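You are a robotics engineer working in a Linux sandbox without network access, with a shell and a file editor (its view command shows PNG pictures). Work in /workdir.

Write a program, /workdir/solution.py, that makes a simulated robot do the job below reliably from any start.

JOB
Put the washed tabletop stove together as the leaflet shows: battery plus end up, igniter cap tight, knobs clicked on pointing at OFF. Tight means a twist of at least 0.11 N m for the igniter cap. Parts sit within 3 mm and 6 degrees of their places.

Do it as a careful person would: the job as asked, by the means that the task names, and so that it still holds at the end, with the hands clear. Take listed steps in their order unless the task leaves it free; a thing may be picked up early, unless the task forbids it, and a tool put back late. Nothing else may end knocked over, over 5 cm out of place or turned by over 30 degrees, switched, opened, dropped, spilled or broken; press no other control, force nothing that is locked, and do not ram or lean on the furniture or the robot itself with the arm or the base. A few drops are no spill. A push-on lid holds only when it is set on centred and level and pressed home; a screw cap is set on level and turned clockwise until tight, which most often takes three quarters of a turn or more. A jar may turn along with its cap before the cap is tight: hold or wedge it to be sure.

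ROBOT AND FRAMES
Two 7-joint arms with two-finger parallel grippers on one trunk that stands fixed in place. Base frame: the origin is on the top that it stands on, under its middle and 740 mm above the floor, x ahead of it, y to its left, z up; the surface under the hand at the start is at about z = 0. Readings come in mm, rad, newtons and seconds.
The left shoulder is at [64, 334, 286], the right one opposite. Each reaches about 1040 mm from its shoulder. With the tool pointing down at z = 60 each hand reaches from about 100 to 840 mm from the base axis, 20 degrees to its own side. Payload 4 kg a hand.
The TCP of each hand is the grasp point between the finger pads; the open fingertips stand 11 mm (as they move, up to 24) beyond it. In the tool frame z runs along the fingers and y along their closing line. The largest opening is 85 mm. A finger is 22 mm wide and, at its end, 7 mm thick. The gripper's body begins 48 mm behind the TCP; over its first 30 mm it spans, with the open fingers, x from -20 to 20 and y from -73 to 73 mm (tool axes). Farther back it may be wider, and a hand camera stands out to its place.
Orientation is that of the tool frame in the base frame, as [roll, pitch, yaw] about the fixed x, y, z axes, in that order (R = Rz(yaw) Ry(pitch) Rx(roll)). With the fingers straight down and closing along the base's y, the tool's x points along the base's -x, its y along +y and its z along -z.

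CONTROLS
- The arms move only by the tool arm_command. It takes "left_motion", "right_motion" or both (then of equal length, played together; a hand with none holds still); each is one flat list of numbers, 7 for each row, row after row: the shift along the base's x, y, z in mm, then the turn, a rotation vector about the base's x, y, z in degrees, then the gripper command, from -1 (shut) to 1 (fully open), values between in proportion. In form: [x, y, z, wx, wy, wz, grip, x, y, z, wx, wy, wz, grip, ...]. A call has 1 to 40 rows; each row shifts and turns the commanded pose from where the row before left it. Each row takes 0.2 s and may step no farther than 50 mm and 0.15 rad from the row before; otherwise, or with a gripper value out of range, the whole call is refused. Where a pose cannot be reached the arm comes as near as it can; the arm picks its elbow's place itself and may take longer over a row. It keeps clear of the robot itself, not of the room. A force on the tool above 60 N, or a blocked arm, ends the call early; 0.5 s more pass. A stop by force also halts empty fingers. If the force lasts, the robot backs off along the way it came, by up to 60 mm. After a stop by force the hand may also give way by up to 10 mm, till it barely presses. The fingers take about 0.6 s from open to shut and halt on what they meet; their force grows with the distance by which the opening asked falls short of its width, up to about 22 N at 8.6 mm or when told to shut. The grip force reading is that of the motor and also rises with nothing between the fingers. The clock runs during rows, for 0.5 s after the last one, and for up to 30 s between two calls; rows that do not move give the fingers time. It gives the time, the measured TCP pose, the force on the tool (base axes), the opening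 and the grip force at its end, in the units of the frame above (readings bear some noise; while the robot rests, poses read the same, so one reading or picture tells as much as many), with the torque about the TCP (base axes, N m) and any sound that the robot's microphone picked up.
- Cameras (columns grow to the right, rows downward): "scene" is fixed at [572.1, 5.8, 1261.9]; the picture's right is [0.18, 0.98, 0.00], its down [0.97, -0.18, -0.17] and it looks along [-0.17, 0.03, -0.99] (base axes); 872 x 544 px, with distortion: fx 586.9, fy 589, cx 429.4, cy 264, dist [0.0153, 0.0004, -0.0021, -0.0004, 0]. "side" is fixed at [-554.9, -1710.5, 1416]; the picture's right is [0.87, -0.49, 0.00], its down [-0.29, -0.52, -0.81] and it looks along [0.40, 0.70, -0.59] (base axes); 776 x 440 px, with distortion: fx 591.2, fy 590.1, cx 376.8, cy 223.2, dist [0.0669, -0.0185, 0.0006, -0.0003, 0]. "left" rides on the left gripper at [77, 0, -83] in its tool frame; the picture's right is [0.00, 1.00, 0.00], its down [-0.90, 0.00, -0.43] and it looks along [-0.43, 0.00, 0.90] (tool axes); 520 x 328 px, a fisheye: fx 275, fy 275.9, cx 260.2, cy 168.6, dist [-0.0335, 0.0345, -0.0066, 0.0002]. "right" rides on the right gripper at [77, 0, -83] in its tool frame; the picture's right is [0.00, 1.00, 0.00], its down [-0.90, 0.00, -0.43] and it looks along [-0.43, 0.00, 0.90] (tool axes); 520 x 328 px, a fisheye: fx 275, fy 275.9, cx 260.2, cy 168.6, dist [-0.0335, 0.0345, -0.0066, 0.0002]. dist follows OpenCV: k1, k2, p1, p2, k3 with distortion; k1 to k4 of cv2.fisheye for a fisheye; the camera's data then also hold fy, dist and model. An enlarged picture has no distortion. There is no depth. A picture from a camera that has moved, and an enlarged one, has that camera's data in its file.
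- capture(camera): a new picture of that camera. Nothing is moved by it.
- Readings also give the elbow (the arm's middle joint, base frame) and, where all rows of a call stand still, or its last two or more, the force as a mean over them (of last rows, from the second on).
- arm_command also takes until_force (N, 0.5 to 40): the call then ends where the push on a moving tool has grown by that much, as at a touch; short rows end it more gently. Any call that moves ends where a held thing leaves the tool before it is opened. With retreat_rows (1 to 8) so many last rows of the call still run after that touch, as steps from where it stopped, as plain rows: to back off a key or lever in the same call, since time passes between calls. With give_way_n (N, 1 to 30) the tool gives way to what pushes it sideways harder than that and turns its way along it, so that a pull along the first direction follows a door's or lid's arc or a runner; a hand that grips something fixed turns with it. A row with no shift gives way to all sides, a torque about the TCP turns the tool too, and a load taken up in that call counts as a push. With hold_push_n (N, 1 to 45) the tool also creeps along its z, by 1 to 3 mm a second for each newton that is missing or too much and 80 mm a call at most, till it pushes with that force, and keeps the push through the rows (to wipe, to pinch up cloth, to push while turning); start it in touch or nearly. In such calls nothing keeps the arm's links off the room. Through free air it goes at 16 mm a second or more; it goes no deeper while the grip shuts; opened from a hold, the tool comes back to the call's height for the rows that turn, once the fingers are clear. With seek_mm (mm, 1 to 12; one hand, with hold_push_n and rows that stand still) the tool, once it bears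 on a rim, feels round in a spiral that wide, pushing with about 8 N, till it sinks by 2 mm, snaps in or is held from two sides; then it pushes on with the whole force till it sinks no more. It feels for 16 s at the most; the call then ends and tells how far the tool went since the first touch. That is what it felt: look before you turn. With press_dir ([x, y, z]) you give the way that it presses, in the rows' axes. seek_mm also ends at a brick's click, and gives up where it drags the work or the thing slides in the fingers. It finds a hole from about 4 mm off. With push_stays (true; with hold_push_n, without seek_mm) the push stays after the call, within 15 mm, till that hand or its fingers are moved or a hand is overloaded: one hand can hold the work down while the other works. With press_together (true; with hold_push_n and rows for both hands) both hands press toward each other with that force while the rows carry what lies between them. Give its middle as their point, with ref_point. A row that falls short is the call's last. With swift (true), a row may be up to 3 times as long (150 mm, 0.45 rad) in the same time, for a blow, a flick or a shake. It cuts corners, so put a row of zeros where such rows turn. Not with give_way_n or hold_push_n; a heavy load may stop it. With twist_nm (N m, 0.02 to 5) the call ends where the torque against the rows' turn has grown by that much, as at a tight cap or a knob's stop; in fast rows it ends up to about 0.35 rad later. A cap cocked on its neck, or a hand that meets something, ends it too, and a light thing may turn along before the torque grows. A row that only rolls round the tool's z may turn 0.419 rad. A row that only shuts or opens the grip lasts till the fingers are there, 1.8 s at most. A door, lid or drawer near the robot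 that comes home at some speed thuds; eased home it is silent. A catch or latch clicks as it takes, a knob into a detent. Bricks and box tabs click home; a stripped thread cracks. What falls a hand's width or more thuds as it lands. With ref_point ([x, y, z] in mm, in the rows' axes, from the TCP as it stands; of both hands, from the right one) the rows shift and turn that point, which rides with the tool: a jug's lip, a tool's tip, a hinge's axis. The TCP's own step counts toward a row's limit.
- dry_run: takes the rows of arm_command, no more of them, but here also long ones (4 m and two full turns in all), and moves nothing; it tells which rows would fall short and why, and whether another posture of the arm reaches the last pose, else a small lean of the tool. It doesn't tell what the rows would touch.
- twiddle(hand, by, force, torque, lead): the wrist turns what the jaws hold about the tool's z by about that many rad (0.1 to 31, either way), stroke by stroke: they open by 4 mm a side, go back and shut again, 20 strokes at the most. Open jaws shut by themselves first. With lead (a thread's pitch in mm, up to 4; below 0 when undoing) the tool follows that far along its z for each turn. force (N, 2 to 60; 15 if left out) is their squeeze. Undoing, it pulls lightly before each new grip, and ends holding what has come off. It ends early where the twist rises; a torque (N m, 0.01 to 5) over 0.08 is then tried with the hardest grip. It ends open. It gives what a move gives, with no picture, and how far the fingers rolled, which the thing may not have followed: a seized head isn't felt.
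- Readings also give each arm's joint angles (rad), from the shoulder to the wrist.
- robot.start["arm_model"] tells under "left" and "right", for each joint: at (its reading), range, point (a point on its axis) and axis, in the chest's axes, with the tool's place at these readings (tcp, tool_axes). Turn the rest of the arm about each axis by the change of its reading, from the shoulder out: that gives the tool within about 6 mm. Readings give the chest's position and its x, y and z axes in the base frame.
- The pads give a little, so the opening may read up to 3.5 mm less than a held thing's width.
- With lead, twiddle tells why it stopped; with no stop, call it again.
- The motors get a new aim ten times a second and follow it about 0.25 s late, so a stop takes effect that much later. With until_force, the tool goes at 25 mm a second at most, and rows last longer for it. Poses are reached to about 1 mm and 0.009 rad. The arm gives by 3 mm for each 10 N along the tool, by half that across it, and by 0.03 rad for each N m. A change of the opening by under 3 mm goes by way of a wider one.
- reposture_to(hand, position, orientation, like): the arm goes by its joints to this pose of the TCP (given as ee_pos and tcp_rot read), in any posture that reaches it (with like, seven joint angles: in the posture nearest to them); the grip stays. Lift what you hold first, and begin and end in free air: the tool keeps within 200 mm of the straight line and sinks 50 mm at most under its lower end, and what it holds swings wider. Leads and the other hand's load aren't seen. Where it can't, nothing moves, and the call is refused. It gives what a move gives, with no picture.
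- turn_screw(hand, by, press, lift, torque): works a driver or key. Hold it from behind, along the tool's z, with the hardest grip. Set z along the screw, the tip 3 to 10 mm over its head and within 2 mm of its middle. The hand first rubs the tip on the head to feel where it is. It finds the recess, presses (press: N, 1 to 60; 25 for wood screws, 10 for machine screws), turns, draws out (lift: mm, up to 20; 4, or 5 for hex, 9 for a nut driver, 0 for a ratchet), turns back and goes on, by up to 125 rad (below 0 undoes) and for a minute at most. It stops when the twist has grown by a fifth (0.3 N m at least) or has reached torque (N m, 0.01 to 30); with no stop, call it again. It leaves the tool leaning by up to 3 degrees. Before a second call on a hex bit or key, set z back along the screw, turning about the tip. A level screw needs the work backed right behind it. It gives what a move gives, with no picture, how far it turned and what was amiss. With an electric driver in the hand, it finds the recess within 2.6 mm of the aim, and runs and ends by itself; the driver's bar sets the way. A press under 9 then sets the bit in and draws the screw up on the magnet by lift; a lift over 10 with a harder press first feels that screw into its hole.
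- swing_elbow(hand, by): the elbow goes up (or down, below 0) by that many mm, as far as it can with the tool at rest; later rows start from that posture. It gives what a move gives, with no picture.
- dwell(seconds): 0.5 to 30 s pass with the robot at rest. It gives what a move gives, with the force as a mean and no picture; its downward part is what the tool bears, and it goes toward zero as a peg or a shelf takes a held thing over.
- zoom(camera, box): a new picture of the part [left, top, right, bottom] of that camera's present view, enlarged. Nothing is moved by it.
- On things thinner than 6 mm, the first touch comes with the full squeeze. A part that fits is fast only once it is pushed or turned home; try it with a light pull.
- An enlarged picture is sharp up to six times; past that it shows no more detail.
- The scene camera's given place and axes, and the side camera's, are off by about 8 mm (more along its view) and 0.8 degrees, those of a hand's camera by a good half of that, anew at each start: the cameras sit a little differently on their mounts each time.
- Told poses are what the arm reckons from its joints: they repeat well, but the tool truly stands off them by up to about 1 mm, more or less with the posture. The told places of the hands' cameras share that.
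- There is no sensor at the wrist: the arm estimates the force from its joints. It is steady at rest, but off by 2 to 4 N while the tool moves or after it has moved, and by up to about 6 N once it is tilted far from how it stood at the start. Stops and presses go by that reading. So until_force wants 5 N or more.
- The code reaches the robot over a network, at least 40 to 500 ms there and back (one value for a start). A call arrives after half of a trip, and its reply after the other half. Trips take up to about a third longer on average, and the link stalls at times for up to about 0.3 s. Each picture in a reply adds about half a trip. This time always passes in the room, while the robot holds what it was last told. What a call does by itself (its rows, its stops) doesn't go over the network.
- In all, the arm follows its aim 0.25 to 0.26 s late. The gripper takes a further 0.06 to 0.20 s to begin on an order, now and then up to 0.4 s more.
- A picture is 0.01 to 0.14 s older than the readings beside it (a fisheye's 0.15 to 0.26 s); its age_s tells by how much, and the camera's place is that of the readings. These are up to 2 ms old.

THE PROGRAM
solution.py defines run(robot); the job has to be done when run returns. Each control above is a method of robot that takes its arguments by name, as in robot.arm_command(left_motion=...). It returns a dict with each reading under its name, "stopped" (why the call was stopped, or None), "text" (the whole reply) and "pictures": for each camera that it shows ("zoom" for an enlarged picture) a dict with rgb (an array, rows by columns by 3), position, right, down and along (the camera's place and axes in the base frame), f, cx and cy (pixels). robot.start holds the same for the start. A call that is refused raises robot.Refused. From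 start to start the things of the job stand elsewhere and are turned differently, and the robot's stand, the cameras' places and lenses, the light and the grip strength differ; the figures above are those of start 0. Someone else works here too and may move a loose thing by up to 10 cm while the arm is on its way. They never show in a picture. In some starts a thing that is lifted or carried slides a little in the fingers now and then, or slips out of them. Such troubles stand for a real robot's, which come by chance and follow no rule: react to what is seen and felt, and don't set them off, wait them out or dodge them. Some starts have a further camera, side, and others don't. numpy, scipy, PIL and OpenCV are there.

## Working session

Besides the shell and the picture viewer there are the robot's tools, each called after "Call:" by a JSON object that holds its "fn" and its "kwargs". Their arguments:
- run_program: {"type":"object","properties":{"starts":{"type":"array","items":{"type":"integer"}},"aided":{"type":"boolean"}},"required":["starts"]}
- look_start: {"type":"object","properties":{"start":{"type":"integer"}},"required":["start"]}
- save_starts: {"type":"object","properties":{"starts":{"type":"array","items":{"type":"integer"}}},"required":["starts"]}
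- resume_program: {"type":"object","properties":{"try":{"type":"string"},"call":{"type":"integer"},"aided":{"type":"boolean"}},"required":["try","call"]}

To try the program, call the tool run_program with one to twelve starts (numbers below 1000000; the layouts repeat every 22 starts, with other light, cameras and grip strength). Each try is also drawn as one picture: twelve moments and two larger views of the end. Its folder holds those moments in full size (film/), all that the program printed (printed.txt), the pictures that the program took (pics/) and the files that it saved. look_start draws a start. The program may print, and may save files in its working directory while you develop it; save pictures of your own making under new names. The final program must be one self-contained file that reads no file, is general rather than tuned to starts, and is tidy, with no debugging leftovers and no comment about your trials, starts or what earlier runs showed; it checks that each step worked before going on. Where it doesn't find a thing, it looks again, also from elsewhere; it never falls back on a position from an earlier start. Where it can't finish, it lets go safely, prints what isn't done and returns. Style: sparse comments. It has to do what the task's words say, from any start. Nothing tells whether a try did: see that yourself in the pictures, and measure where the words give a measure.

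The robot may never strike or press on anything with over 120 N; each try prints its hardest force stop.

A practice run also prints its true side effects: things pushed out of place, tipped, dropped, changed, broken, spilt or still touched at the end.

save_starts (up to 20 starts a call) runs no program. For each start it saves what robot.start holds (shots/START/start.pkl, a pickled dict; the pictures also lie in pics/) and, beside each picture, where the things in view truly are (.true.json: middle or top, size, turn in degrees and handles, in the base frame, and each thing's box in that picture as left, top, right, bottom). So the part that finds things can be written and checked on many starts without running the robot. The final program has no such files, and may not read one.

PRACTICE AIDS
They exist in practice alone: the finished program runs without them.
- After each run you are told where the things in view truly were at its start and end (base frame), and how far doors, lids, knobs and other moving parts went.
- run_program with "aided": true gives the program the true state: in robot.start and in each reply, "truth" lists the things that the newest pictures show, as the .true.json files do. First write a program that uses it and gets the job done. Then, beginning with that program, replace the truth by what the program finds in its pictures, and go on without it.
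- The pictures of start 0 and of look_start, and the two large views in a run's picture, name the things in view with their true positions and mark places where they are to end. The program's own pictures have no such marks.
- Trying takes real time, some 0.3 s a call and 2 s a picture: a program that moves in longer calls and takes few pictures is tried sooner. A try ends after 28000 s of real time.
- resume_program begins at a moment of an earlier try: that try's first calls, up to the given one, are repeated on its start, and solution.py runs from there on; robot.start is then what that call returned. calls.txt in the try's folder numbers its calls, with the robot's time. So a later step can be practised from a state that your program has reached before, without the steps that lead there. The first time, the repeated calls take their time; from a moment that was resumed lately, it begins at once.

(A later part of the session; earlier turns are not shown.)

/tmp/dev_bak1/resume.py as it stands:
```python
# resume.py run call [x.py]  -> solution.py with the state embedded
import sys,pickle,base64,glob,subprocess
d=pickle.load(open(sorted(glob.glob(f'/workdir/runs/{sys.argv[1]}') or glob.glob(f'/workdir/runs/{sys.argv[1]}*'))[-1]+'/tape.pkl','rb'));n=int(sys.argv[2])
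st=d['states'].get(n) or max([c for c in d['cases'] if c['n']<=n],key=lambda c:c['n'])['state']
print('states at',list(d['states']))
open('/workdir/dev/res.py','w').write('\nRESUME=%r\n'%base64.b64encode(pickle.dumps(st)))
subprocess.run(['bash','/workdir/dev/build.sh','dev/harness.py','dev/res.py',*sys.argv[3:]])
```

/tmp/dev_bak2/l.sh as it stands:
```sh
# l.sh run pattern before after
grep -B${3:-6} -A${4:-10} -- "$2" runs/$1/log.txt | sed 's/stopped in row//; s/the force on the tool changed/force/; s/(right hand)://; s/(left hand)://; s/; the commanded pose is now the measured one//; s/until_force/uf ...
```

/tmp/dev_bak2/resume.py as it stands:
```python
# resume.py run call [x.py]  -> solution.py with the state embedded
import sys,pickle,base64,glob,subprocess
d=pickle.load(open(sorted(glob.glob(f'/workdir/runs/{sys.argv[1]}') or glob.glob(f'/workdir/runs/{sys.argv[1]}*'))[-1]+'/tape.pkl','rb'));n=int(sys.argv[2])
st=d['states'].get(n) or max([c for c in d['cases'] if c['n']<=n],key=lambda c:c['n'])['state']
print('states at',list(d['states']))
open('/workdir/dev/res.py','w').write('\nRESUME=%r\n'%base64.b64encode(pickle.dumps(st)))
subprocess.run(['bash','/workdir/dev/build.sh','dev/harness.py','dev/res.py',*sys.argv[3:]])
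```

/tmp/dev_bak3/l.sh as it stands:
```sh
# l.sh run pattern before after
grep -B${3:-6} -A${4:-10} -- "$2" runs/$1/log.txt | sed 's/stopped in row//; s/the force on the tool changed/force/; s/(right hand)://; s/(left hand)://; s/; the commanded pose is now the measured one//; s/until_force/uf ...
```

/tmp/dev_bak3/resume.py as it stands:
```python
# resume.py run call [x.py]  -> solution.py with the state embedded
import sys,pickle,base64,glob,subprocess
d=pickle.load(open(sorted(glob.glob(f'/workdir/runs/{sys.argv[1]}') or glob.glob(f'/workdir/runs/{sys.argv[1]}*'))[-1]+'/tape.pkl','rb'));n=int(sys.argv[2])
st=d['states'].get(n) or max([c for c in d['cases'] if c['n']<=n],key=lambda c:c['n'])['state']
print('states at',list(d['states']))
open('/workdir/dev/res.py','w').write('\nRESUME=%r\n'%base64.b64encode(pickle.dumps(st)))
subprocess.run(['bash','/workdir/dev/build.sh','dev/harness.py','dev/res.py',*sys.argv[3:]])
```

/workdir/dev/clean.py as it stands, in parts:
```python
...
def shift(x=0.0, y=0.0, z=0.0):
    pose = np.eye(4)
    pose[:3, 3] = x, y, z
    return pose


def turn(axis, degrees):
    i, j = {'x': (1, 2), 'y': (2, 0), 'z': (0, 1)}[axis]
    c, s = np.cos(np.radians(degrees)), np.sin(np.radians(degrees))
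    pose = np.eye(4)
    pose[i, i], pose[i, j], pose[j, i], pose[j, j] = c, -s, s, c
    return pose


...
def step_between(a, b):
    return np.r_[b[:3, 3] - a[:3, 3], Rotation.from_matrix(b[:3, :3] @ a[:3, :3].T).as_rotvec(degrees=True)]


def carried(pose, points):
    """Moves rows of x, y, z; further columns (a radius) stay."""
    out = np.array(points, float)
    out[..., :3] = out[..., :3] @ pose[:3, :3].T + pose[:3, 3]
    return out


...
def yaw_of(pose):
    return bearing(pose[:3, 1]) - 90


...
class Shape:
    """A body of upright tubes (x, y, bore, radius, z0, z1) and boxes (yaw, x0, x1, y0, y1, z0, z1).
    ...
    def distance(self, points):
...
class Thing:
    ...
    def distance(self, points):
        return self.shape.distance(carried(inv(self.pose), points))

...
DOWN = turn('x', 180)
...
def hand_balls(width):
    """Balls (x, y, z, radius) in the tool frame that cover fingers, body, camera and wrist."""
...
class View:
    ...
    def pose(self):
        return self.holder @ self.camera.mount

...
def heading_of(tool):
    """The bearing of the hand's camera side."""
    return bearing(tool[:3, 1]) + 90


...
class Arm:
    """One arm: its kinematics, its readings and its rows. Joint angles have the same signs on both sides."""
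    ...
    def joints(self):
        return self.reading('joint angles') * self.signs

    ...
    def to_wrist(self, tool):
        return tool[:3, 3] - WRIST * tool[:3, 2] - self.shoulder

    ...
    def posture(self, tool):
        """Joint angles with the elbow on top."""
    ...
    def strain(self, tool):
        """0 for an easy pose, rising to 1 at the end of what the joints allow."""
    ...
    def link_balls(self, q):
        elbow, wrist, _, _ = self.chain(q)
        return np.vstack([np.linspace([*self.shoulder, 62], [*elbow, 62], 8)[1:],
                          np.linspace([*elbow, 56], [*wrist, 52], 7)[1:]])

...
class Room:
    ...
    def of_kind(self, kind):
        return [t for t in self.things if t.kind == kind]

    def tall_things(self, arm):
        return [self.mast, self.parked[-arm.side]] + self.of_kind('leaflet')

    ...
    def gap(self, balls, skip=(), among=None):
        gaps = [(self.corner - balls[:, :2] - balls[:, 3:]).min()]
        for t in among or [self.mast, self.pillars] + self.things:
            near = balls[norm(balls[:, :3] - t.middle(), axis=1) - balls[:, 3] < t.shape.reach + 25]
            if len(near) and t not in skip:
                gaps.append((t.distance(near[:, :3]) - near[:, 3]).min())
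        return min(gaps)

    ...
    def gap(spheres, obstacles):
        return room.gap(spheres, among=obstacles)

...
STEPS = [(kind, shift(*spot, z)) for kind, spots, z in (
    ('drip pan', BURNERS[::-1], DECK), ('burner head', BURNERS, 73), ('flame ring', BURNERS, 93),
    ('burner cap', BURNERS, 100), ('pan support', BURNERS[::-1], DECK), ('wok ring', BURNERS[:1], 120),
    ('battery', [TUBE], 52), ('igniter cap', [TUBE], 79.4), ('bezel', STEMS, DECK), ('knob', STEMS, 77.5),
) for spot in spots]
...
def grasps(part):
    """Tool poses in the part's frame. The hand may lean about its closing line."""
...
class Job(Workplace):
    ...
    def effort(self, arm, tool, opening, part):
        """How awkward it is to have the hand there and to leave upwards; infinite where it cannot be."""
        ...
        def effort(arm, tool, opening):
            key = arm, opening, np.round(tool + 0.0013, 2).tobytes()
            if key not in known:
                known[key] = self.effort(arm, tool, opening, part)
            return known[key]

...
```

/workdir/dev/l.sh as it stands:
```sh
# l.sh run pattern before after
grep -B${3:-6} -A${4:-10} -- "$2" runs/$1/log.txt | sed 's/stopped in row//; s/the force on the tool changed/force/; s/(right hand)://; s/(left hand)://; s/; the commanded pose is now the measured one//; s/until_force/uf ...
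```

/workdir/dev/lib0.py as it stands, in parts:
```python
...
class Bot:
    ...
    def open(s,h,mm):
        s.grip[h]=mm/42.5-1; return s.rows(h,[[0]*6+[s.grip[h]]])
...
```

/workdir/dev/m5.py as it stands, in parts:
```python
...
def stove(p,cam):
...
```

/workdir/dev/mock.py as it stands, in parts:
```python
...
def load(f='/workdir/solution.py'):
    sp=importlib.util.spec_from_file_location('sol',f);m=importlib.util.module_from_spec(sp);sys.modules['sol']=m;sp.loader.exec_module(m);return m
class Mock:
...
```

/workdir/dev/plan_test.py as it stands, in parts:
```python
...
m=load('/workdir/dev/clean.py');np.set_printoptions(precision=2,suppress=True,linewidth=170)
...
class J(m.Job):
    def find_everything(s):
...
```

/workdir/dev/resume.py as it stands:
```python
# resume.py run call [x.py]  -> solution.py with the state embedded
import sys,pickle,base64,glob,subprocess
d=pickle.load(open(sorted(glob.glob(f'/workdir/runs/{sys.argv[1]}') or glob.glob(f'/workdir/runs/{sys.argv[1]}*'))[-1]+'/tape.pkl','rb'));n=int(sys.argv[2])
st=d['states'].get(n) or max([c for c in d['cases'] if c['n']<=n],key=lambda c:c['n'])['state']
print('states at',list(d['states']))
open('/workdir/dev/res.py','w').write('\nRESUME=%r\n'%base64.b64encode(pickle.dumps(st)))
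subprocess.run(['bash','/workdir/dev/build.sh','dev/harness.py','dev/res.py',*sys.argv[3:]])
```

```bash
cd /workdir; cat > /tmp/k7.py <<'EOF'
import sys
sys.argv=['x','99']
src=open('/workdir/dev/plan_test.py').read().split('for n in (map')[0]
exec(src)
for n in (7,12,3,14,17):
    r=Mock(m,n);j=J(r);j.n=n;j.log=[];j.held=None;j.find_everything()
    print('layout',n,'stove',j.stove.pose[:3,3],m.yaw_of(j.stove.pose))
    for kind,seat in m.STEPS[-2:]:
        part=j.room.of_kind('knob')[0]
        goal=j.stove.pose@seat
        print(' seat',goal[:3,3])
        for arm in j.arms:
            for g in m.grasps(m.Thing('knob',goal))[:2]:
                tool=goal@g.tool;q=arm.posture(tool)
                balls=m.carried(tool,m.hand_balls(15));body=np.vstack([balls[balls[:,3]>14]+[0,0,z,2] for z in (0,30,60)])
                print('  ',arm.name,'head %.0f'%m.heading_of(tool),'strain %.2f %.2f'%(arm.strain(tool),arm.strain(m.shift(z=45)@tool)),'q',q,'tos %.0f'%np.linalg.norm(arm.to_wrist(tool)+[0,2*arm.shoulder[1],0]),
                  'gap %.0f'%j.room.gap(np.vstack([balls,body]),[part]),'leeway',[(t.kind[:4],round(j.room.gap(arm.link_balls(q),among=[t])),round(j.room.gap(body,among=[t]))) for t in j.room.tall_things(arm)][:2],'eff %.2f'%j.effort(arm,tool,15,part))
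EOF
python3 /tmp/k7.py; grep -h "next_move.*knob" runs/014_start7/log.txt runs/017_start12/log.txt | cut -c1-170
```

```text
layout 7 stove [274. 158.   0.] -85.0
 seat [175.19 254.76  77.5 ]
   left head 5 strain 2.13 2.57 q [-0.58 -0.01  0.    2.68 -0.    0.47 -0.67] tos 612 gap 9 leeway [('mast', 249, 207), ('uppe', 353, 413)] eff inf
   left head 185 strain 2.13 2.57 q [-0.58 -0.01  0.    2.68  0.    0.47  2.48] tos 612 gap -2 leeway [('mast', 249, 207), ('uppe', 353, 433)] eff inf
   right head 5 strain 0.12 0.00 q [1.38 0.84 0.   1.19 0.   1.11 1.29] tos 196 gap 9 leeway [('mast', 132, 207), ('uppe', 25, -12)] eff inf
   right head 185 strain 0.12 0.00 q [ 1.38  0.84  0.    1.19  0.    1.11 -1.85] tos 196 gap -2 leeway [('mast', 132, 207), ('uppe', 25, -34)] eff inf
 seat [193.49  45.56  77.5 ]
   left head 5 strain 0.00 0.14 q [-1.13  0.33  0.    2.21  0.    0.61 -1.22] tos 422 gap 9 leeway [('mast', 188, 107), ('uppe', 268, 258)] eff 0.07
   left head 185 strain 0.00 0.14 q [-1.13  0.33  0.    2.21  0.    0.61  1.92] tos 422 gap 9 leeway [('mast', 188, 74), ('uppe', 268, 239)] eff 0.10
   right head 5 strain 0.00 0.00 q [1.23 0.47 0.   1.95 0.   0.72 1.14] tos 344 gap 9 leeway [('mast', 170, 107), ('uppe', 185, 173)] eff 0.05
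   right head 185 strain 0.09 0.09 q [ 1.23  0.47  0.    1.95  0.    0.72 -2.  ] tos 344 gap 9 leeway [('mast', 170, 74), ('uppe', 185, 158)] eff 0.09
layout 12 stove [310. 224.   0.] -86.0
 seat [212.89 322.47  77.5 ]
   left head 4 strain 1.93 2.31 q [-0.05  0.03  0.    2.65 -0.    0.47 -0.12] tos 685 gap 9 leeway [('mast', 254, 282), ('uppe', 429, 375)] eff inf
   left head 184 strain 1.93 2.31 q [-0.05  0.03  0.    2.65  0.    0.47  3.02] tos 685 gap -4 leeway [('mast', 254, 282), ('uppe', 429, 402)] eff inf
   right head 4 strain 0.09 0.26 q [1.34 1.05 0.   0.75 0.   1.34 1.27] tos 208 gap 9 leeway [('mast', 121, 282), ('uppe', 37, -9)] eff inf
   right head 184 strain 0.09 0.26 q [ 1.34  1.05  0.    0.75  0.    1.34 -1.87] tos 208 gap -4 leeway [('mast', 121, 282), ('uppe', 37, -36)] eff inf
 seat [227.54 112.98  77.5 ]
   left head 4 strain 0.14 0.61 q [-0.91  0.26  0.    2.32 -0.    0.56 -0.98] tos 494 gap 9 leeway [('mast', 224, 154), ('uppe', 414, 360)] eff 0.42
   left head 184 strain 0.26 0.61 q [-0.91  0.26  0.    2.32  0.    0.56  2.16] tos 494 gap 9 leeway [('mast', 224, 120), ('uppe', 414, 387)] eff 0.47
   right head 4 strain 0.00 0.00 q [1.21 0.6  0.   1.69 0.   0.85 1.14] tos 308 gap 9 leeway [('mast', 176, 154), ('uppe', 146, 134)] eff 0.19
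   right head 184 strain 0.09 0.09 q [ 1.21  0.6   0.    1.69  0.    0.85 -2.  ] tos 308 gap 9 leeway [('mast', 176, 120), ('uppe', 146, 109)] eff 0.23
layout 3 stove [322. 201.   0.] -90.0
 seat [232.  306.   77.5]
   left head 0 strain 1.64 1.97 q [-0.14  0.07  0.    2.6  -0.    0.47 -0.14] tos 674 gap 9 leeway [('mast', 262, 277), ('uppe', 410, 356)] eff inf
   left head 180 strain 1.64 1.97 q [-0.14  0.07  0.    2.6   0.    0.47  3.  ] tos 674 gap 9 leeway [('mast', 262, 277), ('uppe', 409, 382)] eff inf
   right head 0 strain 0.00 0.09 q [1.31 1.01 0.   0.83 0.   1.3  1.31] tos 223 gap 9 leeway [('mast', 133, 277), ('uppe', 54, 11)] eff 1.51
   right head 180 strain 0.00 0.09 q [ 1.31  1.01  0.    0.83  0.    1.3  -1.83] tos 223 gap 9 leeway [('mast', 133, 277), ('uppe', 54, -15)] eff inf
 seat [232.   96.   77.5]
   left head 0 strain 0.00 0.42 q [-0.94  0.29  0.    2.28 -0.    0.58 -0.94] tos 480 gap 9 leeway [('mast', 221, 150), ('uppe', 410, 356)] eff 0.22
   left head 180 strain 0.31 0.42 q [-0.94  0.29  0.    2.28  0.    0.58  2.2 ] tos 480 gap 9 leeway [('mast', 221, 116), ('uppe', 410, 301)] eff 0.27
   right head 0 strain 0.00 0.00 q [1.19 0.57 0.   1.74 0.   0.83 1.19] tos 322 gap 9 leeway [('mast', 180, 150), ('uppe', 162, 148)] eff 0.14
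   right head 180 strain 0.04 0.04 q [ 1.19  0.57  0.    1.74  0.    0.83 -1.95] tos 322 gap 9 leeway [('mast', 180, 116), ('uppe', 162, 124)] eff 0.18
layout 14 stove [329. 195.   0.] -89.0
 seat [237.18 298.41  77.5 ]
   left head 1 strain 1.55 1.88 q [-0.18  0.08  0.    2.58 -0.    0.48 -0.19] tos 668 gap 9 leeway [('mast', 263, 274), ('uppe', 404, 350)] eff inf
   left head 181 strain 1.55 1.88 q [-0.18  0.08  0.    2.58  0.    0.48  2.95] tos 668 gap 9 leeway [('mast', 263, 272), ('uppe', 404, 377)] eff inf
   right head 1 strain 0.00 0.00 q [1.3  0.99 0.   0.87 0.   1.28 1.28] tos 228 gap 9 leeway [('mast', 137, 274), ('uppe', 59, 18)] eff 1.13
   right head 181 strain 0.00 0.00 q [ 1.3   0.99  0.    0.87  0.    1.28 -1.86] tos 228 gap 9 leeway [('mast', 137, 272), ('uppe', 59, -7)] eff inf
 seat [240.85  88.45  77.5 ]
   left head 1 strain 0.00 0.28 q [-0.93  0.31  0.    2.25 -0.    0.59 -0.95] tos 477 gap 9 leeway [('mast', 222, 157), ('uppe', 401, 347)] eff 0.12
   left head 181 strain 0.30 0.30 q [-0.93  0.31  0.    2.25  0.    0.59  2.2 ] tos 477 gap 9 leeway [('mast', 222, 117), ('uppe', 401, 296)] eff 0.18
   right head 1 strain 0.00 0.00 q [1.16 0.57 0.   1.75 0.   0.82 1.15] tos 333 gap 9 leeway [('mast', 185, 157), ('uppe', 173, 160)] eff 0.12
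   right head 181 strain 0.08 0.08 q [ 1.16  0.57  0.    1.75  0.    0.82 -2.  ] tos 333 gap 9 leeway [('mast', 185, 117), ('uppe', 173, 136)] eff 0.16
layout 17 stove [327. 215.   0.] -90.0
 seat [237.  320.   77.5]
   left head 0 strain 1.59 1.92 q [-0.06  0.08  0.    2.59 -0.    0.48 -0.06] tos 688 gap 9 leeway [('mast', 265, 291), ('uppe', 404, 350)] eff inf
   left head 180 strain 1.59 1.92 q [-0.06  0.08  0.    2.59  0.    0.48  3.09] tos 688 gap 9 leeway [('mast', 265, 291), ('uppe', 404, 378)] eff inf
   right head 0 strain 0.15 0.32 q [1.3  1.06 0.   0.73 0.   1.36 1.3 ] tos 226 gap 9 leeway [('mast', 128, 291), ('uppe', 57, 14)] eff 1.47
   right head 180 strain 0.15 0.32 q [ 1.3   1.06  0.    0.73  0.    1.36 -1.84] tos 226 gap 9 leeway [('mast', 128, 291), ('uppe', 57, -12)] eff inf
 seat [237.  110.   77.5]
   left head 0 strain 0.01 0.51 q [-0.89  0.27  0.    2.3  -0.    0.57 -0.89] tos 495 gap 9 leeway [('mast', 226, 159), ('uppe', 404, 350)] eff 0.30
   left head 180 strain 0.36 0.51 q [-0.89  0.27  0.    2.3   0.    0.57  2.25] tos 495 gap 9 leeway [('mast', 226, 126), ('uppe', 405, 378)] eff 0.36
   right head 0 strain 0.00 0.00 q [1.19 0.6  0.   1.69 0.   0.85 1.19] tos 315 gap 9 leeway [('mast', 181, 159), ('uppe', 154, 139)] eff 0.18
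   right head 180 strain 0.04 0.04 q [ 1.19  0.6   0.    1.69  0.    0.85 -1.95] tos 315 gap 9 leeway [('mast', 181, 126), ('uppe', 154, 115)] eff 0.21
275   656 next_move == right knob [ 154.4 -242.9   -0. ] y-73.7 t0.0 s0.86 cost 2.57 lean 32 open 23 final False goal [ 425. -135.    0.] 
287   682 next_move == right knob [ 425. -135.    0.] y-150.0 t0.0 s0.86 cost 1.41 lean 0 open 23 final True goal [175.5 255.4  77.5] 
302   713 next_move == right knob [ 244. -365.   -0.] y-237.6 t0.0 s0.82 cost 1.00 lean 22 open 23 final False goal [ 425. -135.    0.] 
314   740 next_move == right knob [ 425. -135.    0.] y30.0 t0.0 s0.82 cost 0.11 lean 0 open 23 final True goal [192.9  46.1  77.5] 
252   556 next_move == right knob [ 324.8 -187.3   -0. ] y-90.0 t0.0 s0.97 cost 2.02 lean 0 open 23 final True goal [211.1 321.4  77.5] 
267   584 next_move == left knob [ 303.3 -282.5   -0. ] y-116.4 t0.0 s0.92 cost 1.03 lean 0 open 23 final True goal [228.4 112.1  77.5] 
```

```bash
cd /workdir; bash dev/l.sh 014_start7 "next_move.*knob.*175.5" 0 22 150 | head -30; echo; bash dev/l.sh 017_start12 "next_move.*knob.*211.1" 0 22 150| head -30; echo; grep -n "next_move.*head\|TROUBLE" runs/018_start32/log.txt | cut -c1-170 | head
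```

```text
287 682 next_move == right knob [ 425. -135. 0.] y-150.0 t0.0 s0.86 cost 1.41 lean 0 open 23 final True goal [175.5 255.4 77.5] 
288 688 26r L [ 59.4 630.1 190.1] F [-0.1 0.4 -0.4] Tz 0.01 op 53.5 
289 690 7r R [ 424.4 -134.7 104.5] F [-1.9 -0.7 0.5] Tz 0.00 op 23.2 
290 690 spot_again True knob [ 425.1 -135. 0.1] y-150.2 t0.0 s0.86 sc 0.97 TRUE d[ 0.1 0. -0.1] y-150.0 t0 z[0.0, 28.0] #69
291 693 3r R [ 425.4 -135.3 68.4] F [0.1 1. 2.3] Tz 0.01 op 23.2 
292 695 6r R {'uf': 8} [ 425.1 -134.5 38.9] F [-1.6 -0.7 1.2] Tz -0.09 op 23.2 
293 696 1r R [ 425.1 -134.6 39. ] F [-1.3 -0.4 1.7] Tz -0.09 op 10.1 
294 698 2r R [ 424.9 -135.2 63.3] F [ 0.1 -2.6 0.2] Tz -0.12 op 10.1 
295 703 20r R [175.5 256.1 153.2] F [ 0.9 -0.3 0.8] Tz -0.02 op 10.1 
296 703 sight_load knob sc 0.97 t0.3 slid [ 0.4 0.1 0.1 -0.2 -0.1 -0.5] TRUE d[-0.1 0. 0.1] y-85.0 t0 z[114.0, 142.0] #70
296 703 sight_stove [0.31, 0.13, 0.02, -0.0, 0.0, -0.0] #70
297 706 4r R [175.4 255.4 132.6] F [-0.4 -2.3 1.6] Tz -0.11 op 10.1 
298 708 5r R {'uf': 8} [175.3 255.6 116.3] F [ 0.2 -1.1 6.1] Tz 0.14 op 10.1 heard: snap
298 708 lower -0.19828266725660626 
299 709 8r R {'uf': 10} [175.3 255.6 116.2] F [1.4 0.3 2. ] Tz 0.23 op 10.1 STOP 5 force 
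300 711 1r R [175.3 255.6 116.1] F [1. 0.3 2. ] Tz 0.17 op 16.0 
301 713 5r R [175.5 255.6 181.1] F [ 1.1 -0.7 0.6] Tz -0.10 op 16.0 
302 713 sight_stove [0.36, 0.17, 0.06, 0.0, 0.0, -0.0] #71
302 713 is_seated True knob sc 0.89 off [ 0.4 0.3 0.2 -0.1 -0.2 -0.4] TRUE d[-0.1 -0.3 0.6] y-86.0 t0 z[77.0, 105.0] #71
302 713 STATE knob
302 713 next_move == right knob [ 244. -365. -0.] y-237.6 t0.0 s0.82 cost 1.00 lean 22 open 23 final False goal [ 425. -135. 0.] 
303 720 21r R [ 246.6 -363.5 104.7] F [ 2.1 -0.4 -0.3] Tz 0.02 op 22.7 
304 720 spot_again True knob [ 243. -364.1 0.1] y-237.8 t0.0 s0.82 sc 0.88 #72

252 556 next_move == right knob [ 324.8 -187.3 -0. ] y-90.0 t0.0 s0.97 cost 2.02 lean 0 open 23 final True goal [211.1 321.4 77.5] 
253 562 26r L [ 59.9 729.5 199.8] F [-0.5 -0.6 0.9] Tz 0.06 op 52.9 
254 564 7r R [ 324.6 -187.5 103.4] F [-2.5 2. 0.2] Tz 0.11 op 22.7 
255 564 spot_again True knob [ 322.3 -186.7 0.1] y-91.2 t0.0 s0.97 sc 0.93 TRUE d[ 0.3 0.3 -0.1] y-91.0 t0 z[0.0, 28.0] #62
256 566 2r R [ 322.4 -186.8 101. ] F [-0.8 0.7 0.1] Tz 0.19 op 22.7 
257 569 13r R {'uf': 8} [ 322.9 -186.7 37.8] F [-0.3 0.5 0.4] Tz 0.21 op 22.7 
258 570 1r R [ 322.9 -186.7 39. ] F [-1. 0.5 -0.3] Tz 0.14 op 10.0 
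259 571 2r R [ 322.5 -186.8 63.1] F [-1.2 -0.8 0.7] Tz -0.13 op 10.0 
260 576 20r R [201.5 321.2 152.3] F [-2.1 -1. 1.7] Tz -0.04 op 10.0 
261 576 sight_load knob sc 0.97 t0.3 slid [-0.4 0. 0.1 -0.2 0.4 0.3] TRUE d[-0. 0.4 0.2] y-86.0 t0 z[113.0, 141.0] #63
261 576 sight_stove [1.4, 1.36, 0.06, 0.0, 0.0, 0.0] #63
262 578 4r R [213.5 322.4 133.3] F [-1.1 -0.5 0.4] Tz 0.02 op 10.0 
263 580 5r R {'uf': 8} [213.3 322.8 116.8] F [-1.1 -2.1 5.8] Tz 0.07 op 10.0 heard: snap
263 580 lower 0.25119081838381874 
264 581 8r R {'uf': 10} [213. 322.6 116.3] F [-0.5 -0.3 1.5] Tz 0.08 op 10.0 STOP 6 force 
265 583 1r R [213. 322.6 116.4] F [-0.4 0. 1.3] Tz 0.07 op 15.7 
266 584 5r R [213.3 322.5 181.6] F [-1.5 0.2 -0.7] Tz 0.12 op 15.7 
267 584 sight_stove [2.1, 1.22, 0.07, 0.0, 0.0, -0.0] #64
267 584 is_seated True knob sc 0.89 off [ 1.7 1.1 0.4 -0.1 -0.1 -0.3] TRUE d[-0.3 0.5 0.7] y-85.0 t0 z[77.0, 105.0] #64
267 584 STATE knob
267 584 next_move == left knob [ 303.3 -282.5 -0. ] y-116.4 t0.0 s0.92 cost 1.03 lean 0 open 23 final True goal [228.4 112.1 77.5] 
268 592 29r R [ 289.5 -522.5 189.4] F [-0.5 2.9 0.7] Tz 0.17 op 15.7 
269 600 35r L [ 302.8 -282.4 103.9] F [-1.7 0.6 0.6] Tz -0.06 op 22.7 

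74: 46    90 next_move == right burner head [148.5 156.2   0. ] y-100.5 t0.0 s0.85 cost 1.38 lean 12 open 64 final True goal [357.1 320.   73. ] 
93: 60   118 next_move == left burner head [154.2 255.8  -0. ] y5.1 t0.0 s0.73 cost 2.59 lean 42 open 57 final False goal [425. -65.   0.] 
102: 68   143 TROUBLE stopped in row 2 (left hand): the held thing left the tool; the commanded pose is now the measured one
107: 71   147 next_move == right burner head [153.  256.2   0. ] y5.7 t0.0 s0.73 cost 4.20 lean 22 open 57 final True goal [357. 110.  73.] 
113: 76   168 TROUBLE the fingers met something at the burner head
118: 79   172 next_move == right burner head [152.6 255.8   0. ] y6.0 t0.0 s0.75 cost 4.40 lean 22 open 57 final True goal [357. 110.  73.] 
123: 83   180 TROUBLE the fingers met something at the burner head
128: 86   184 next_move == right burner head [152.7 255.4   0. ] y5.9 t0.0 s0.74 cost 4.62 lean 22 open 57 final True goal [357. 110.  73.] 
134: 91   197 TROUBLE the fingers met something at the burner head
139: 94   201 next_move == right burner head [153.4 256.4   0. ] y5.3 t0.0 s0.80 cost 4.90 lean 22 open 57 final True goal [357. 110.  73.] 
```

```bash
cd /workdir; ls runs/014_start7 runs/014_start7/film; cat dev/vt.py | head -70
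```

```text
runs/014_start7:
calls.txt
film
film.png
log.txt
pics
printed.txt
solution.py
tape.pkl

runs/014_start7/film:
00_0s.png
01_24s.png
02_69s.png
03_95s.png
04_129s.png
05_166s.png
06_221s.png
07_277s.png
08_350s.png
09_436s.png
10_654s.png
11_773s.png
import pickle,glob,sys,time,json,os
exec(''.join(open(f'/workdir/dev/{n}.py').read() for n in ('p1_geom','p2_vision','p3_arm','p4_scene','p5_job')))
np.set_printoptions(precision=2,suppress=True,linewidth=170)
N={'tabletop stove':'stove','knob bezel':'bezel','stove knob':'knob'}
MOUNT=shift(77,0,-83)@turn('y',-25.45)@turn('z',90)
class Cam:
    def __init__(s,m=None): s.mount=shift() if m is None else m.copy(); s.table_tone=np.log(np.float32([150,108,76]));s.arm=None;s.table_share=.33;s.name='x'
def told(d): return pose_of(d['position'],Rotation.from_matrix(np.array([d['right'],d['down'],d['along']]).T).as_matrix())
def jv(run,n):
    f=f'/workdir/runs/{run}/pics/{n:03d}_zoom';d=json.load(open(f+'.json'));d['rgb']=cv2.imread(f+'.png')[...,::-1]
    return View(Cam(told(d)),d,shift())
def hv(f,cam=None):
    f=glob.glob(f+'*.png')[0][:-4];d=pickle.load(open(f+'.pkl','rb'));d['rgb']=cv2.imread(f+'.png')[...,::-1]
    tool=d['tool'] if 'tool' in d else pose_of(d['tcp'],d['Rt'])
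    v=View(cam or Cam(MOUNT),d,tool,[Thing('fingers',tool,finger_shape(min(85,d['opening'])))]);v.d=d;v.name=f
    return v
def draw(v,things,others=(),k=1,gam=.7,label=True):
    im=cv2.resize(((np.clip(v.rgb,0,255)/255.)**gam*255).astype('u1'),None,fx=k,fy=k,interpolation=cv2.INTER_CUBIC)
    for t in things:
        e=v.own_edges(t);e=e[v.in_sight(e[:,:3],[o for o in others if o is not t])]
        if not len(e): continue
        al=max(1,.45*v.scale(t.middle()));o,c,_=v.edge_offsets(e,al+.5)
        for u,g in zip(v.project(e[:,:3]),(abs(o)<al)&(c>.2)):
            cv2.circle(im,tuple(np.round(((u+.5)*k-.5)*16).astype(int).tolist()),10,(0,255,0) if g else (255,0,255),-1,cv2.LINE_AA,4)
        if label: cv2.putText(im,'%s %.2f'%(t.kind.split()[-1],t.score),tuple((v.project(t.middle())*k+[15,-15]).astype(int).tolist()),0,.45,(0,255,255),1)
    return im
def close(v,things,p,half,size=280,others=(),text=''):
    k=size/(2*half*v.scale(np.array(p)));im=draw(v,things,others,k,label=False);u=((v.project(np.array(p,float))+.5)*k).astype(int)
    im=np.pad(im,((size,size),(size,size),(0,0)))[u[1]+size//2:u[1]+size//2+size,u[0]+size//2:u[0]+size//2+size].copy()
    if im.shape[:2]!=(size,size): im=np.zeros((size,size,3),'u1')
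    cv2.putText(im,text,(3,14),0,.45,(255,255,0),1);return im
def grid(ims,cols,out='/workdir/pics/m.png'):
    H=max(i.shape[0] for i in ims);W=max(i.shape[1] for i in ims);ims=[np.pad(i,((0,H-i.shape[0]),(0,W-i.shape[1]),(0,0))) for i in ims]
    while len(ims)%cols: ims.append(0*ims[0])
    cv2.imwrite(out,np.vstack([np.hstack(ims[i:i+cols]) for i in range(0,len(ims),cols)])[...,::-1])
def desc(t): return '%-12s %s yaw %.1f tilt %.1f score %.2f'%(t.kind,t.pose[:3,3].round(1),yaw_of(t.pose),tilt_of(t.pose),t.score)
class Run:
    def __init__(s,name):
        s.dir=sorted(glob.glob(f'/workdir/runs/{name}') or glob.glob(f'/workdir/runs/{name}*'))[-1];s.d=pickle.load(open(s.dir+'/tape.pkl','rb'))
        s.files=sorted(glob.glob(s.dir+'/pics/*zoom.png'),key=lambda f:int(f.split('/')[-1].split('_')[0]));s.pics=[];rd=dict(s.d['start'])
        for i,(n,k,r) in enumerate(s.d['tape']):
            if isinstance(r,str): continue
            if n=='zoom': s.pics.append((i,k['camera'],r['pictures']['zoom'],dict(rd),r.get('truth')))
            else: rd.update(r)
        s.files=s.files[-len(s.pics):]
    def state(s,call):
        c=[(x['n'],x['state']) for x in s.d['cases']]+list(s.d['states'].items())
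        return max([x for x in c if x[0]<=call+1] or c[:1],key=lambda x:x[0])[1]
    def things(s,st):
        out=[]
        for k,p,sc,f in st['things']:
            t=Thing(k,p.copy());t.score,t.fitted=sc,f;out.append(t)
        return out
    def view(s,i,st=None):
        call,cam,d,rd,truth=s.pics[i];st=st or s.state(call);c=Cam(st['mounts'][cam][0]);c.table_tone=st['mounts'][cam][1];c.name=cam
        d=dict(d,rgb=cv2.imread(s.files[i])[...,::-1]);arms=[Arm(None,rd,n) for n in ('left','right')]
        balls=np.vstack([a.balls() for a in arms if a.name!=cam])
        if cam=='scene': v=View(c,d,shift(),[],balls)
        else:
            a=arms[cam=='right'];c.arm=a;v=View(c,d,a.tool,[Thing('fingers',a.tool,finger_shape(a.opening))],balls)
        v.truth,v.things,v.rd=truth,s.things(st),rd
        return v
def offline_job(r,call):
    """A Job with the state and readings of that call; it cannot move."""
    rd=dict(r.d['start'])
    for n,k,x in r.d['tape'][:call]:
        if not isinstance(x,str) and n!='zoom': rd.update(x)
    rd['pictures']={c:dict(f=1,cx=1,cy=1,rgb=np.zeros((2,2,3)),right=[1,0,0],down=[0,1,0],along=[0,0,1],position=[0,0,0]) for c in ('scene','left','right')}
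    class R: start=rd
    job=Job(R);st=r.state(call-1);job.room.things[:]=r.things(st)
```

```bash
cd /workdir; sed -n 93,135p runs/018_start32/log.txt | tr -s ' ' | cut -c1-150
```

```text
 60 118 next_move == left burner head [154.2 255.8 -0. ] y5.1 t0.0 s0.73 cost 2.59 lean 42 open 57 final False goal [425. -65. 0.] 
 61 127 25r R [ 436.2 -466.7 200.7] F [ 0.6 -1.3 -0.9] Tz 0.09 op 59.3 
 62 134 29r L [151.6 251.2 93.9] F [-1. 1.7 -1.2] Tz -0.18 op 56.6 
 63 134 spot_again True burner head [154. 255.5 0.1] y5.5 t0.0 s0.73 sc 0.72 TRUE d[ 0. -0.5 -0.4] y5.0 t0 z[0.0, 25.0] #21
 64 135 2r L [152.4 249.8 90.9] F [-1.1 2.5 -2.7] Tz -0.14 op 56.6 
 65 139 13r L {'until_force': 8} [150.6 250. 28.3] F [ 0. 1.8 -0.9] Tz 0.00 op 56.6 
 66 140 1r L [150.5 249.8 28.5] F [-1.2 0.6 -1.6] Tz -0.01 op 50.2 
 67 142 2r L [150.4 250.9 52.9] F [ 0. 1.2 -1.3] Tz -0.04 op 50.2 
 68 143 17r L [150.9 249.4 68.1] F [-0.4 1.1 -2.6] Tz -0.03 op 0.0 STOP stopped in row 2 (left hand): the held thing left the tool; 
 68 143 TROUBLE stopped in row 2 (left hand): the held thing left the tool; the commanded pose is now the measured one
 69 145 6r L [151. 249.8 199.3] F [-0.9 1.3 -1.8] Tz -0.24 op 0.0 
 70 147 4r L [150.9 249.5 199.5] F [-0.3 0.4 0.3] Tz -0.13 op 85.1 
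 71 147 take_in left missing [] #22
 71 147 STATE burner head
 71 147 next_move == right burner head [153. 256.2 0. ] y5.7 t0.0 s0.73 cost 4.20 lean 22 open 57 final True goal [357. 110. 73.] 
 72 155 29r L [ 59.9 629.9 189.1] F [-1.6 1.4 -1.7] Tz -0.14 op 85.1 
 73 163 37r R [151.1 253.7 94.5] F [ 1.9 -1.6 -1.9] Tz 0.14 op 57.4 
 74 163 spot_again True burner head [152.6 255.8 0.2] y5.8 t0.0 s0.79 sc 0.79 TRUE d[-0.4 -0.2 -0.3] y6.0 t0 z[0.0, 25.0] #23
 75 165 2r R [152.6 254.5 91.4] F [ 2.9 -1.2 -1.5] Tz 0.16 op 57.4 
 76 168 13r R {'until_force': 8} [149.9 254.8 39.8] F [ 1.9 -0.4 -0.1] Tz -0.09 op 57.4 STOP stopped in row 13 (right hand): the force on the tool cha
 76 168 TROUBLE the fingers met something at the burner head
 77 170 7r R [151. 254.5 200.2] F [ 2.1 -0.7 -2.3] Tz -0.11 op 57.4 
 78 172 4r R [155.4 252.8 197.3] F [ 8.2 -1.5 -3.9] Tz 0.07 op 84.0 the left upper arm leant on something, up to 6 N
 79 172 take_in right missing [] #24
 79 172 STATE burner head
 79 172 next_move == right burner head [152.6 255.8 0. ] y6.0 t0.0 s0.75 cost 4.40 lean 22 open 57 final True goal [357. 110. 73.] 
 80 175 5r R [147.7 255.9 97.2] F [ 3.6 -2.4 -2.8] Tz 0.13 op 56.6 the left upper arm leant on something, up to 7 N
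 81 175 spot_again True burner head [152.7 255.7 0.1] y5.7 t0.0 s0.78 sc 0.78 TRUE d[-0.3 -0.3 -0.4] y6.0 t0 z[0.0, 25.0] #25
 82 176 2r R [151.7 254.2 94.2] F [ 2. 0.2 -0.5] Tz -0.03 op 56.6 
 83 180 13r R {'until_force': 8} [151.2 254.2 41.5] F [ 1.2 -0.5 -1. ] Tz -0.08 op 56.6 STOP stopped in row 13 (right hand): the force on the tool cha
 83 180 TROUBLE the fingers met something at the burner head
 84 182 7r R [151.9 253.6 199.5] F [ 3.1 -0.1 -3.3] Tz 0.12 op 56.6 
 85 184 4r R [155.2 252.5 197.1] F [ 5.9 -2.6 -3.3] Tz 0.07 op 84.0 the left upper arm leant on something, up to 4 N
 86 184 take_in right missing [] #26
 86 184 STATE burner head
 86 184 next_move == right burner head [152.7 255.4 0. ] y5.9 t0.0 s0.74 cost 4.62 lean 22 open 57 final True goal [357. 110. 73.] 
 87 190 28r R [146.5 252.6 125.2] F [ 1.8 -1. -0.8] Tz 0.08 op 56.6 right hand out of reach, approached as far as the arm can: row 25 (row 25: the arm
 88 192 4r R [152.5 253.4 94.4] F [ 2.3 0.7 -1.1] Tz 0.11 op 56.6 
 89 192 spot_again True burner head [153.1 255.7 0.3] y5.6 t0.0 s0.91 sc 0.91 TRUE d[ 0.1 -0.3 -0.2] y6.0 t0 z[0.0, 25.0] #27
 90 194 2r R [151.6 254. 91.3] F [1.9 0. 0.6] Tz 0.01 op 56.6 
 91 197 13r R {'until_force': 8} [151.3 254.3 41.2] F [ 1.5 -0.5 -1.6] Tz 0.06 op 56.6 STOP stopped in row 13 (right hand): the force on the tool chan
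 91 197 TROUBLE the fingers met something at the burner head
 92 199 7r R [153. 253.3 200.5] F [ 1.9 -0.5 -2.1] Tz 0.00 op 56.6 
```

```bash
cd /workdir; cat > /tmp/sh.py <<'EOF'
exec(open('/workdir/dev/vt.py').read())
rows=[]
for d in sorted(glob.glob('/workdir/runs/01[3-8]*')):
    if not os.path.exists(d+'/tape.pkl'): continue
    D=pickle.load(open(d+'/tape.pkl','rb'));rd=dict(D['start'])
    for i,(n,k,x) in enumerate(D['tape']):
        if isinstance(x,str) or n=='zoom' or 'time_s' not in x: continue
        rd.update(x)
        for nm in ('left','right'):
            a=Arm(None,rd,nm)
            if not (k.get('hand')==nm or nm+'_motion' in k): continue
            hb=hand_balls(round(a.opening));b=carried(a.tool,hb);c=np.array([60,-330*a.side])
            t=Thing('x',shift(*c),Shape([(0,0,0,84,225,370)]))
            g=t.distance(b[:,:3])-b[:,3];j=g.argmin()
            if g[j]<3: rows.append((g[j],d[-11:],i+1,nm[0],hb[j].round(),(b[j,:3]-[*c,0]).round(),'other az %.0f'%np.degrees(Arm(None,rd,'left' if nm=='right' else 'right').joints[0]),'LEANT' if 'leant' in x['text'] else '', 'REACH' if 'out of reach' in x['text'] else '',a.tool[:3,3].round()))
for r in sorted(rows,key=lambda r:r[0])[:45]: print('%.0f'%r[0],*r[1:])
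EOF
python3 /tmp/sh.py; python3 - <<'EOF'
import pickle
D=pickle.load(open('/workdir/runs/018_start32/tape.pkl','rb'))
print([l for l in D['tape'][86][2]['text'].split('\n') if 'reach' in l])
EOF
```

```text
-22 018_start32 105 r [ -5.  56. -36.  13.] [ 45. -60. 235.] other az 34 LEANT  [159. 253. 200.]
-22 018_start32 93 r [  5. -56. -36.  13.] [ 40. -63. 234.] other az 34   [154. 252. 199.]
-21 018_start32 117 r [  5. -56. -36.  13.] [ 39. -63. 233.] other az 34 LEANT  [154. 252. 198.]
-21 018_start32 101 r [ -5.  56. -36.  13.] [ 41. -62. 233.] other az 34 LEANT  [156. 253. 198.]
-20 018_start32 78 r [  0.  54. -66.  21.] [ 36. -77. 258.] other az 34 LEANT  [155. 253. 197.]
-20 018_start32 85 r [ -5.  56. -36.  13.] [ 41. -62. 232.] other az 34 LEANT  [155. 252. 197.]
-18 015_start10 156 r [  5. -56. -36.  13.] [ 34. -70. 230.] other az 42   [154. 254. 201.]
-18 017_start12 260 r [ -45.    0. -135.   32.] [ 97. -13. 287.] other az 89   [202. 321. 152.]
-18 018_start32 111 r [  50.  -25. -170.   32.] [ 54. -82. 302.] other az 34 LEANT REACH [144. 252. 126.]
-18 015_start10 138 r [  5. -56. -36.  13.] [ 33. -71. 230.] other az 42   [153. 253. 200.]
-18 018_start32 103 r [  0.  47. -66.  21.] [ 41. -77. 249.] other az 34 LEANT  [154. 255. 188.]
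-18 018_start32 77 r [  0.  47. -66.  21.] [ 38. -79. 261.] other az 34   [151. 254. 200.]
-18 015_start10 120 r [  5. -56. -36.  13.] [ 33. -72. 230.] other az 42   [153. 252. 199.]
-17 018_start32 104 r [  0.  47. -66.  21.] [ 41. -77. 265.] other az 34  REACH [154. 255. 203.]
-17 015_start10 102 r [  5. -56. -36.  13.] [ 32. -73. 230.] other az 42   [152. 252. 200.]
-17 018_start32 125 r [  0.  47. -66.  21.] [ 39. -79. 276.] other az 26  REACH [152. 254. 215.]
-17 018_start32 116 r [  0. -48. -66.  21.] [ 39. -79. 262.] other az 34   [153. 254. 200.]
-17 018_start32 100 r [  0.  48. -66.  21.] [ 39. -79. 262.] other az 34   [152. 254. 200.]
-17 018_start32 84 r [  0.  47. -66.  21.] [ 39. -80. 261.] other az 34   [152. 254. 200.]
-16 018_start18 317 l [ -45.    0. -135.   32.] [ 84.  54. 288.] other az -92   [ 188. -280.  153.]
-16 018_start32 87 r [  50.  -25. -170.   32.] [ 56. -82. 301.] other az 34 LEANT REACH [146. 253. 125.]
-16 015_start10 84 r [  5. -56. -36.  13.] [ 33. -74. 230.] other az 42   [153. 251. 200.]
-16 018_start32 108 r [  0.  47. -66.  21.] [ 39. -70. 220.] other az 34  REACH [152. 257. 158.]
-16 018_start32 92 r [  0. -47. -66.  21.] [ 40. -80. 262.] other az 34   [153. 253. 200.]
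-14 018_start32 90 r [  50.  -25. -170.   32.] [ 61. -81. 268.] other az 34   [152. 254.  91.]
-14 018_start32 112 r [  50.  -25. -170.   32.] [ 61. -82. 271.] other az 34   [151. 254.  94.]
-13 018_start32 114 r [  50.  -25. -170.   32.] [ 62. -81. 268.] other az 34   [153. 254.  91.]
-13 018_start32 91 r [  50.  -25. -170.   32.] [ 60. -81. 217.] other az 34   [151. 254.  41.]
-13 018_start32 109 r [  0.  54. -66.  21.] [ 37. -67. 217.] other az 34 LEANT  [156. 255. 156.]
-13 018_start32 115 r [  50.  -25. -170.   32.] [ 61. -81. 218.] other az 34   [152. 254.  42.]
-13 018_start32 88 r [  50.  -25. -170.   32.] [ 62. -82. 271.] other az 34   [152. 253.  94.]
-12 015_start10 155 r [  5. -44. -28.  13.] [ 46. -72. 225.] other az 42   [152. 254. 200.]
-11 015_start10 137 r [  5. -44. -28.  13.] [ 47. -72. 225.] other az 42   [153. 253. 200.]
-11 /014_start7 295 r [ -45.    0. -135.   32.] [ 71. -77. 288.] other az 75   [176. 256. 153.]
-11 /014_start7 300 r [ -45.    0. -135.   32.] [ 70. -78. 251.] other az 75   [175. 256. 116.]
-11 /014_start7 298 r [ -45.    0. -135.   32.] [ 70. -78. 251.] other az 75   [175. 256. 116.]
-11 /014_start7 299 r [ -45.    0. -135.   32.] [ 70. -78. 251.] other az 75   [175. 256. 116.]
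-11 /014_start7 301 r [ -45.    0. -135.   32.] [ 70. -78. 316.] other az 75   [176. 256. 181.]
-11 /014_start7 297 r [ -45.    0. -135.   32.] [ 70. -79. 267.] other az 75   [175. 255. 133.]
-11 018_start32 107 r [  0.  47. -66.  21.] [ 39. -70. 215.] other az 34 LEANT  [152. 257. 153.]
-10 018_start17 284 r [ -45.    0. -135.   32.] [105. -10. 289.] other az 97   [209. 320. 153.]
-10 015_start10 119 r [  5. -44. -28.  13.] [ 47. -73. 224.] other az 42   [153. 252. 200.]
-10 015_start10 101 r [  5. -44. -28.  13.] [ 46. -74. 225.] other az 42   [152. 252. 200.]
-9 015_start10 83 r [  5. -44. -28.  13.] [ 47. -74. 225.] other az 42   [153. 251. 200.]
-9 /013_start0 492 l [ 82.   0. -94.  22.] [ -1.  97. 325.] other az -24   [  59. -151.  231.]
["right hand out of reach, approached as far as the arm can: row 25 (row 25: the arm would meet the robot's body; short by 3.0 mm and 0.017 rad)"]
```

```bash
cd /workdir; cat > dev/x.py <<'EOF'
def experiment(job):
    job.find_everything(); arm = job.arms[1]
    print(arm.tool[:3, 3], heading_of(arm.tool), job.arms[0].joints)
    for z in (120, 150):
      for direction in (-45,):
        for rel in (0, 30, 90, -90, 180):
            def pose(r): return shift(60, 330, z) @ turn('z', direction) @ shift(r) @ turn('z', rel) @ DOWN
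            mid = shift(60, 330, z) @ turn('z', direction) @ shift(200) @ turn('z', rel / 2) @ DOWN
            poses = [arm.tool, mid] + [pose(r) for r in range(190, 90, -3)]
            rows = [float(v) for a, b in zip(poses, poses[1:]) for v in (*step_between(a, b), -0.7)]
            t = job.robot.r.dry_run(right_motion=rows)['text']
            m = re.search(r'rows? (\d+)', t)
            print(z, direction, rel, m and 190 - 3 * (int(m.group(1)) - 2), t[:130].replace('\n', ' '))
EOF
python3 dev/resume.py 014_start7 302 dev/x.py | cut -c1-100
```

```text
states at [25, 39, 52, 66, 79, 92, 106, 120, 133, 139, 152, 165, 179, 194, 239, 252, 262, 275, 287, 
```

Call:
{"fn": "resume_program", "kwargs": {"try": "014_start7", "call": 302}}

```text
start 7: the program ran to its end; ended at 719 s after 11 calls; force stops 0; side effects: none; picture: runs/019_start7/film.png
truly, at the start (base frame, mm): tabletop stove middle [274.0, 158.0, 46.0], turned -85.0 degrees; drip pan middle [182.0, 659.0, 8.0], turned -85.0 degrees; burner head middle [6.0, -94.0, 13.0], turned 61.0 degrees; flame ring middle [249.0, -123.0, 7.0], turned -95.0 degrees; burner cap middle [340.0, -128.0, 6.0], turned -88.0 degrees; pan support middle [183.0, 488.0, 30.0], turned -106.0 degrees; knob bezel middle [161.0, -157.0, 5.0], turned 175.0 degrees; drip pan middle [402.0, 660.0, 8.0], turned 41.0 degrees; burner head middle [75.0, -189.0, 13.0], turned -51.0 degrees; flame ring middle [45.0, 97.0, 7.0], turned 8.0 degrees; burner cap middle [339.0, -201.0, 6.0], turned -83.0 degrees; pan support middle [453.0, 480.0, 30.0], turned -89.0 degrees; knob bezel middle [325.0, -344.0, 5.0], turned -3.0 degrees; wok ring middle [477.0, -273.0, 20.0], turned -63.0 degrees; battery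 middle [277.0, -314.0, 25.0], turned -13.0 degrees; stove knob middle [154.0, -242.0, 14.0], turned -73.0 degrees
truly, at the end (base frame, mm): tabletop stove middle [274.0, 158.0, 46.0], turned -85.0 degrees; drip pan middle [296.0, 265.0, 76.0], turned -82.0 degrees; burner head middle [313.0, 56.0, 86.0], turned -85.0 degrees; flame ring middle [296.0, 265.0, 100.0], turned -31.0 degrees; burner cap middle [296.0, 265.0, 106.0], turned -39.0 degrees; pan support middle [296.0, 265.0, 98.0], turned -175.0 degrees; knob bezel middle [194.0, 46.0, 73.0], turned -151.0 degrees; drip pan middle [313.0, 55.0, 76.0], turned -43.0 degrees; burner head middle [296.0, 265.0, 86.0], turned -86.0 degrees; flame ring middle [313.0, 56.0, 100.0], turned -33.0 degrees; burner cap middle [314.0, 56.0, 106.0], turned -65.0 degrees; pan support middle [313.0, 55.0, 98.0], turned -175.0 degrees; knob bezel middle [176.0, 255.0, 73.0], turned -32.0 degrees; wok ring middle [296.0, 265.0, 140.0], turned 5.0 degrees; battery middle [185.0, 151.0, 77.0], turned 68.0 degrees; stove knob middle [176.0, 256.0, 91.0], turned -86.0 degrees
[175.5 255.6 181. ] 4.068823722327394 [ 1.3  0.1  0.3  2.1 -0.1  0.9  0.1]
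120 -45 0 106 right hand would fall short: row 30, 31, 32, 33, 34, 35 (row 30: the arm would meet the other arm; short by 6.0 mm and 0.0 rad; no
120 -45 30 106 right hand would fall short: row 30, 31, 32, 33, 34, 35 (row 30: the arm would meet the other arm; short by 4.0 mm and 0.0 rad; no
120 -45 90 115 right hand would fall short: row 27, 28, 29, 30, 31, 32, 33, 34, 35 (row 27: the arm would meet the robot's body; short by 4.0 mm 
120 -45 -90 184 right hand would fall short: row 4, 5, 6, 7, 8, 9, 10, 11, 12, 13, 14, 15, 16, 17, 18, 19, 20, 21, 22, 23, 24, 25, 26, 27, 28, 29,
120 -45 180 151 right hand would fall short: row 15, 16, 17, 18, 19, 20, 21, 22, 23, 24, 25, 26, 27, 28, 29, 30, 31, 32, 33, 34, 35 (row 15: the a
150 -45 0 112 right hand would fall short: row 28, 29, 30, 31, 32, 33, 34, 35 (row 28: the arm would meet the other arm; short by 3.0 mm and 0.0
150 -45 30 109 right hand would fall short: row 29, 30, 31, 32, 33, 34, 35 (row 29: the arm would meet the other arm; short by 4.0 mm and 0.0 rad
150 -45 90 115 right hand would fall short: row 27, 28, 29, 30, 31, 32, 33, 34, 35 (row 27: the arm would meet the other arm; short by 6.0 mm and
150 -45 -90 187 right hand would fall short: row 3, 4, 5, 6, 7, 8, 9, 10, 11, 12, 13, 14, 15, 16, 17, 18, 19, 20, 21, 22, 23, 24, 25, 26, 27, 28, 
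150 -45 180 154 right hand would fall short: row 14, 15, 16, 17, 18, 19, 20, 21, 22, 23, 24, 25, 26, 27, 28, 29, 30, 31, 32, 33, 34, 35 (row 14: t
  1   715 END cpu 0 pics 0
```

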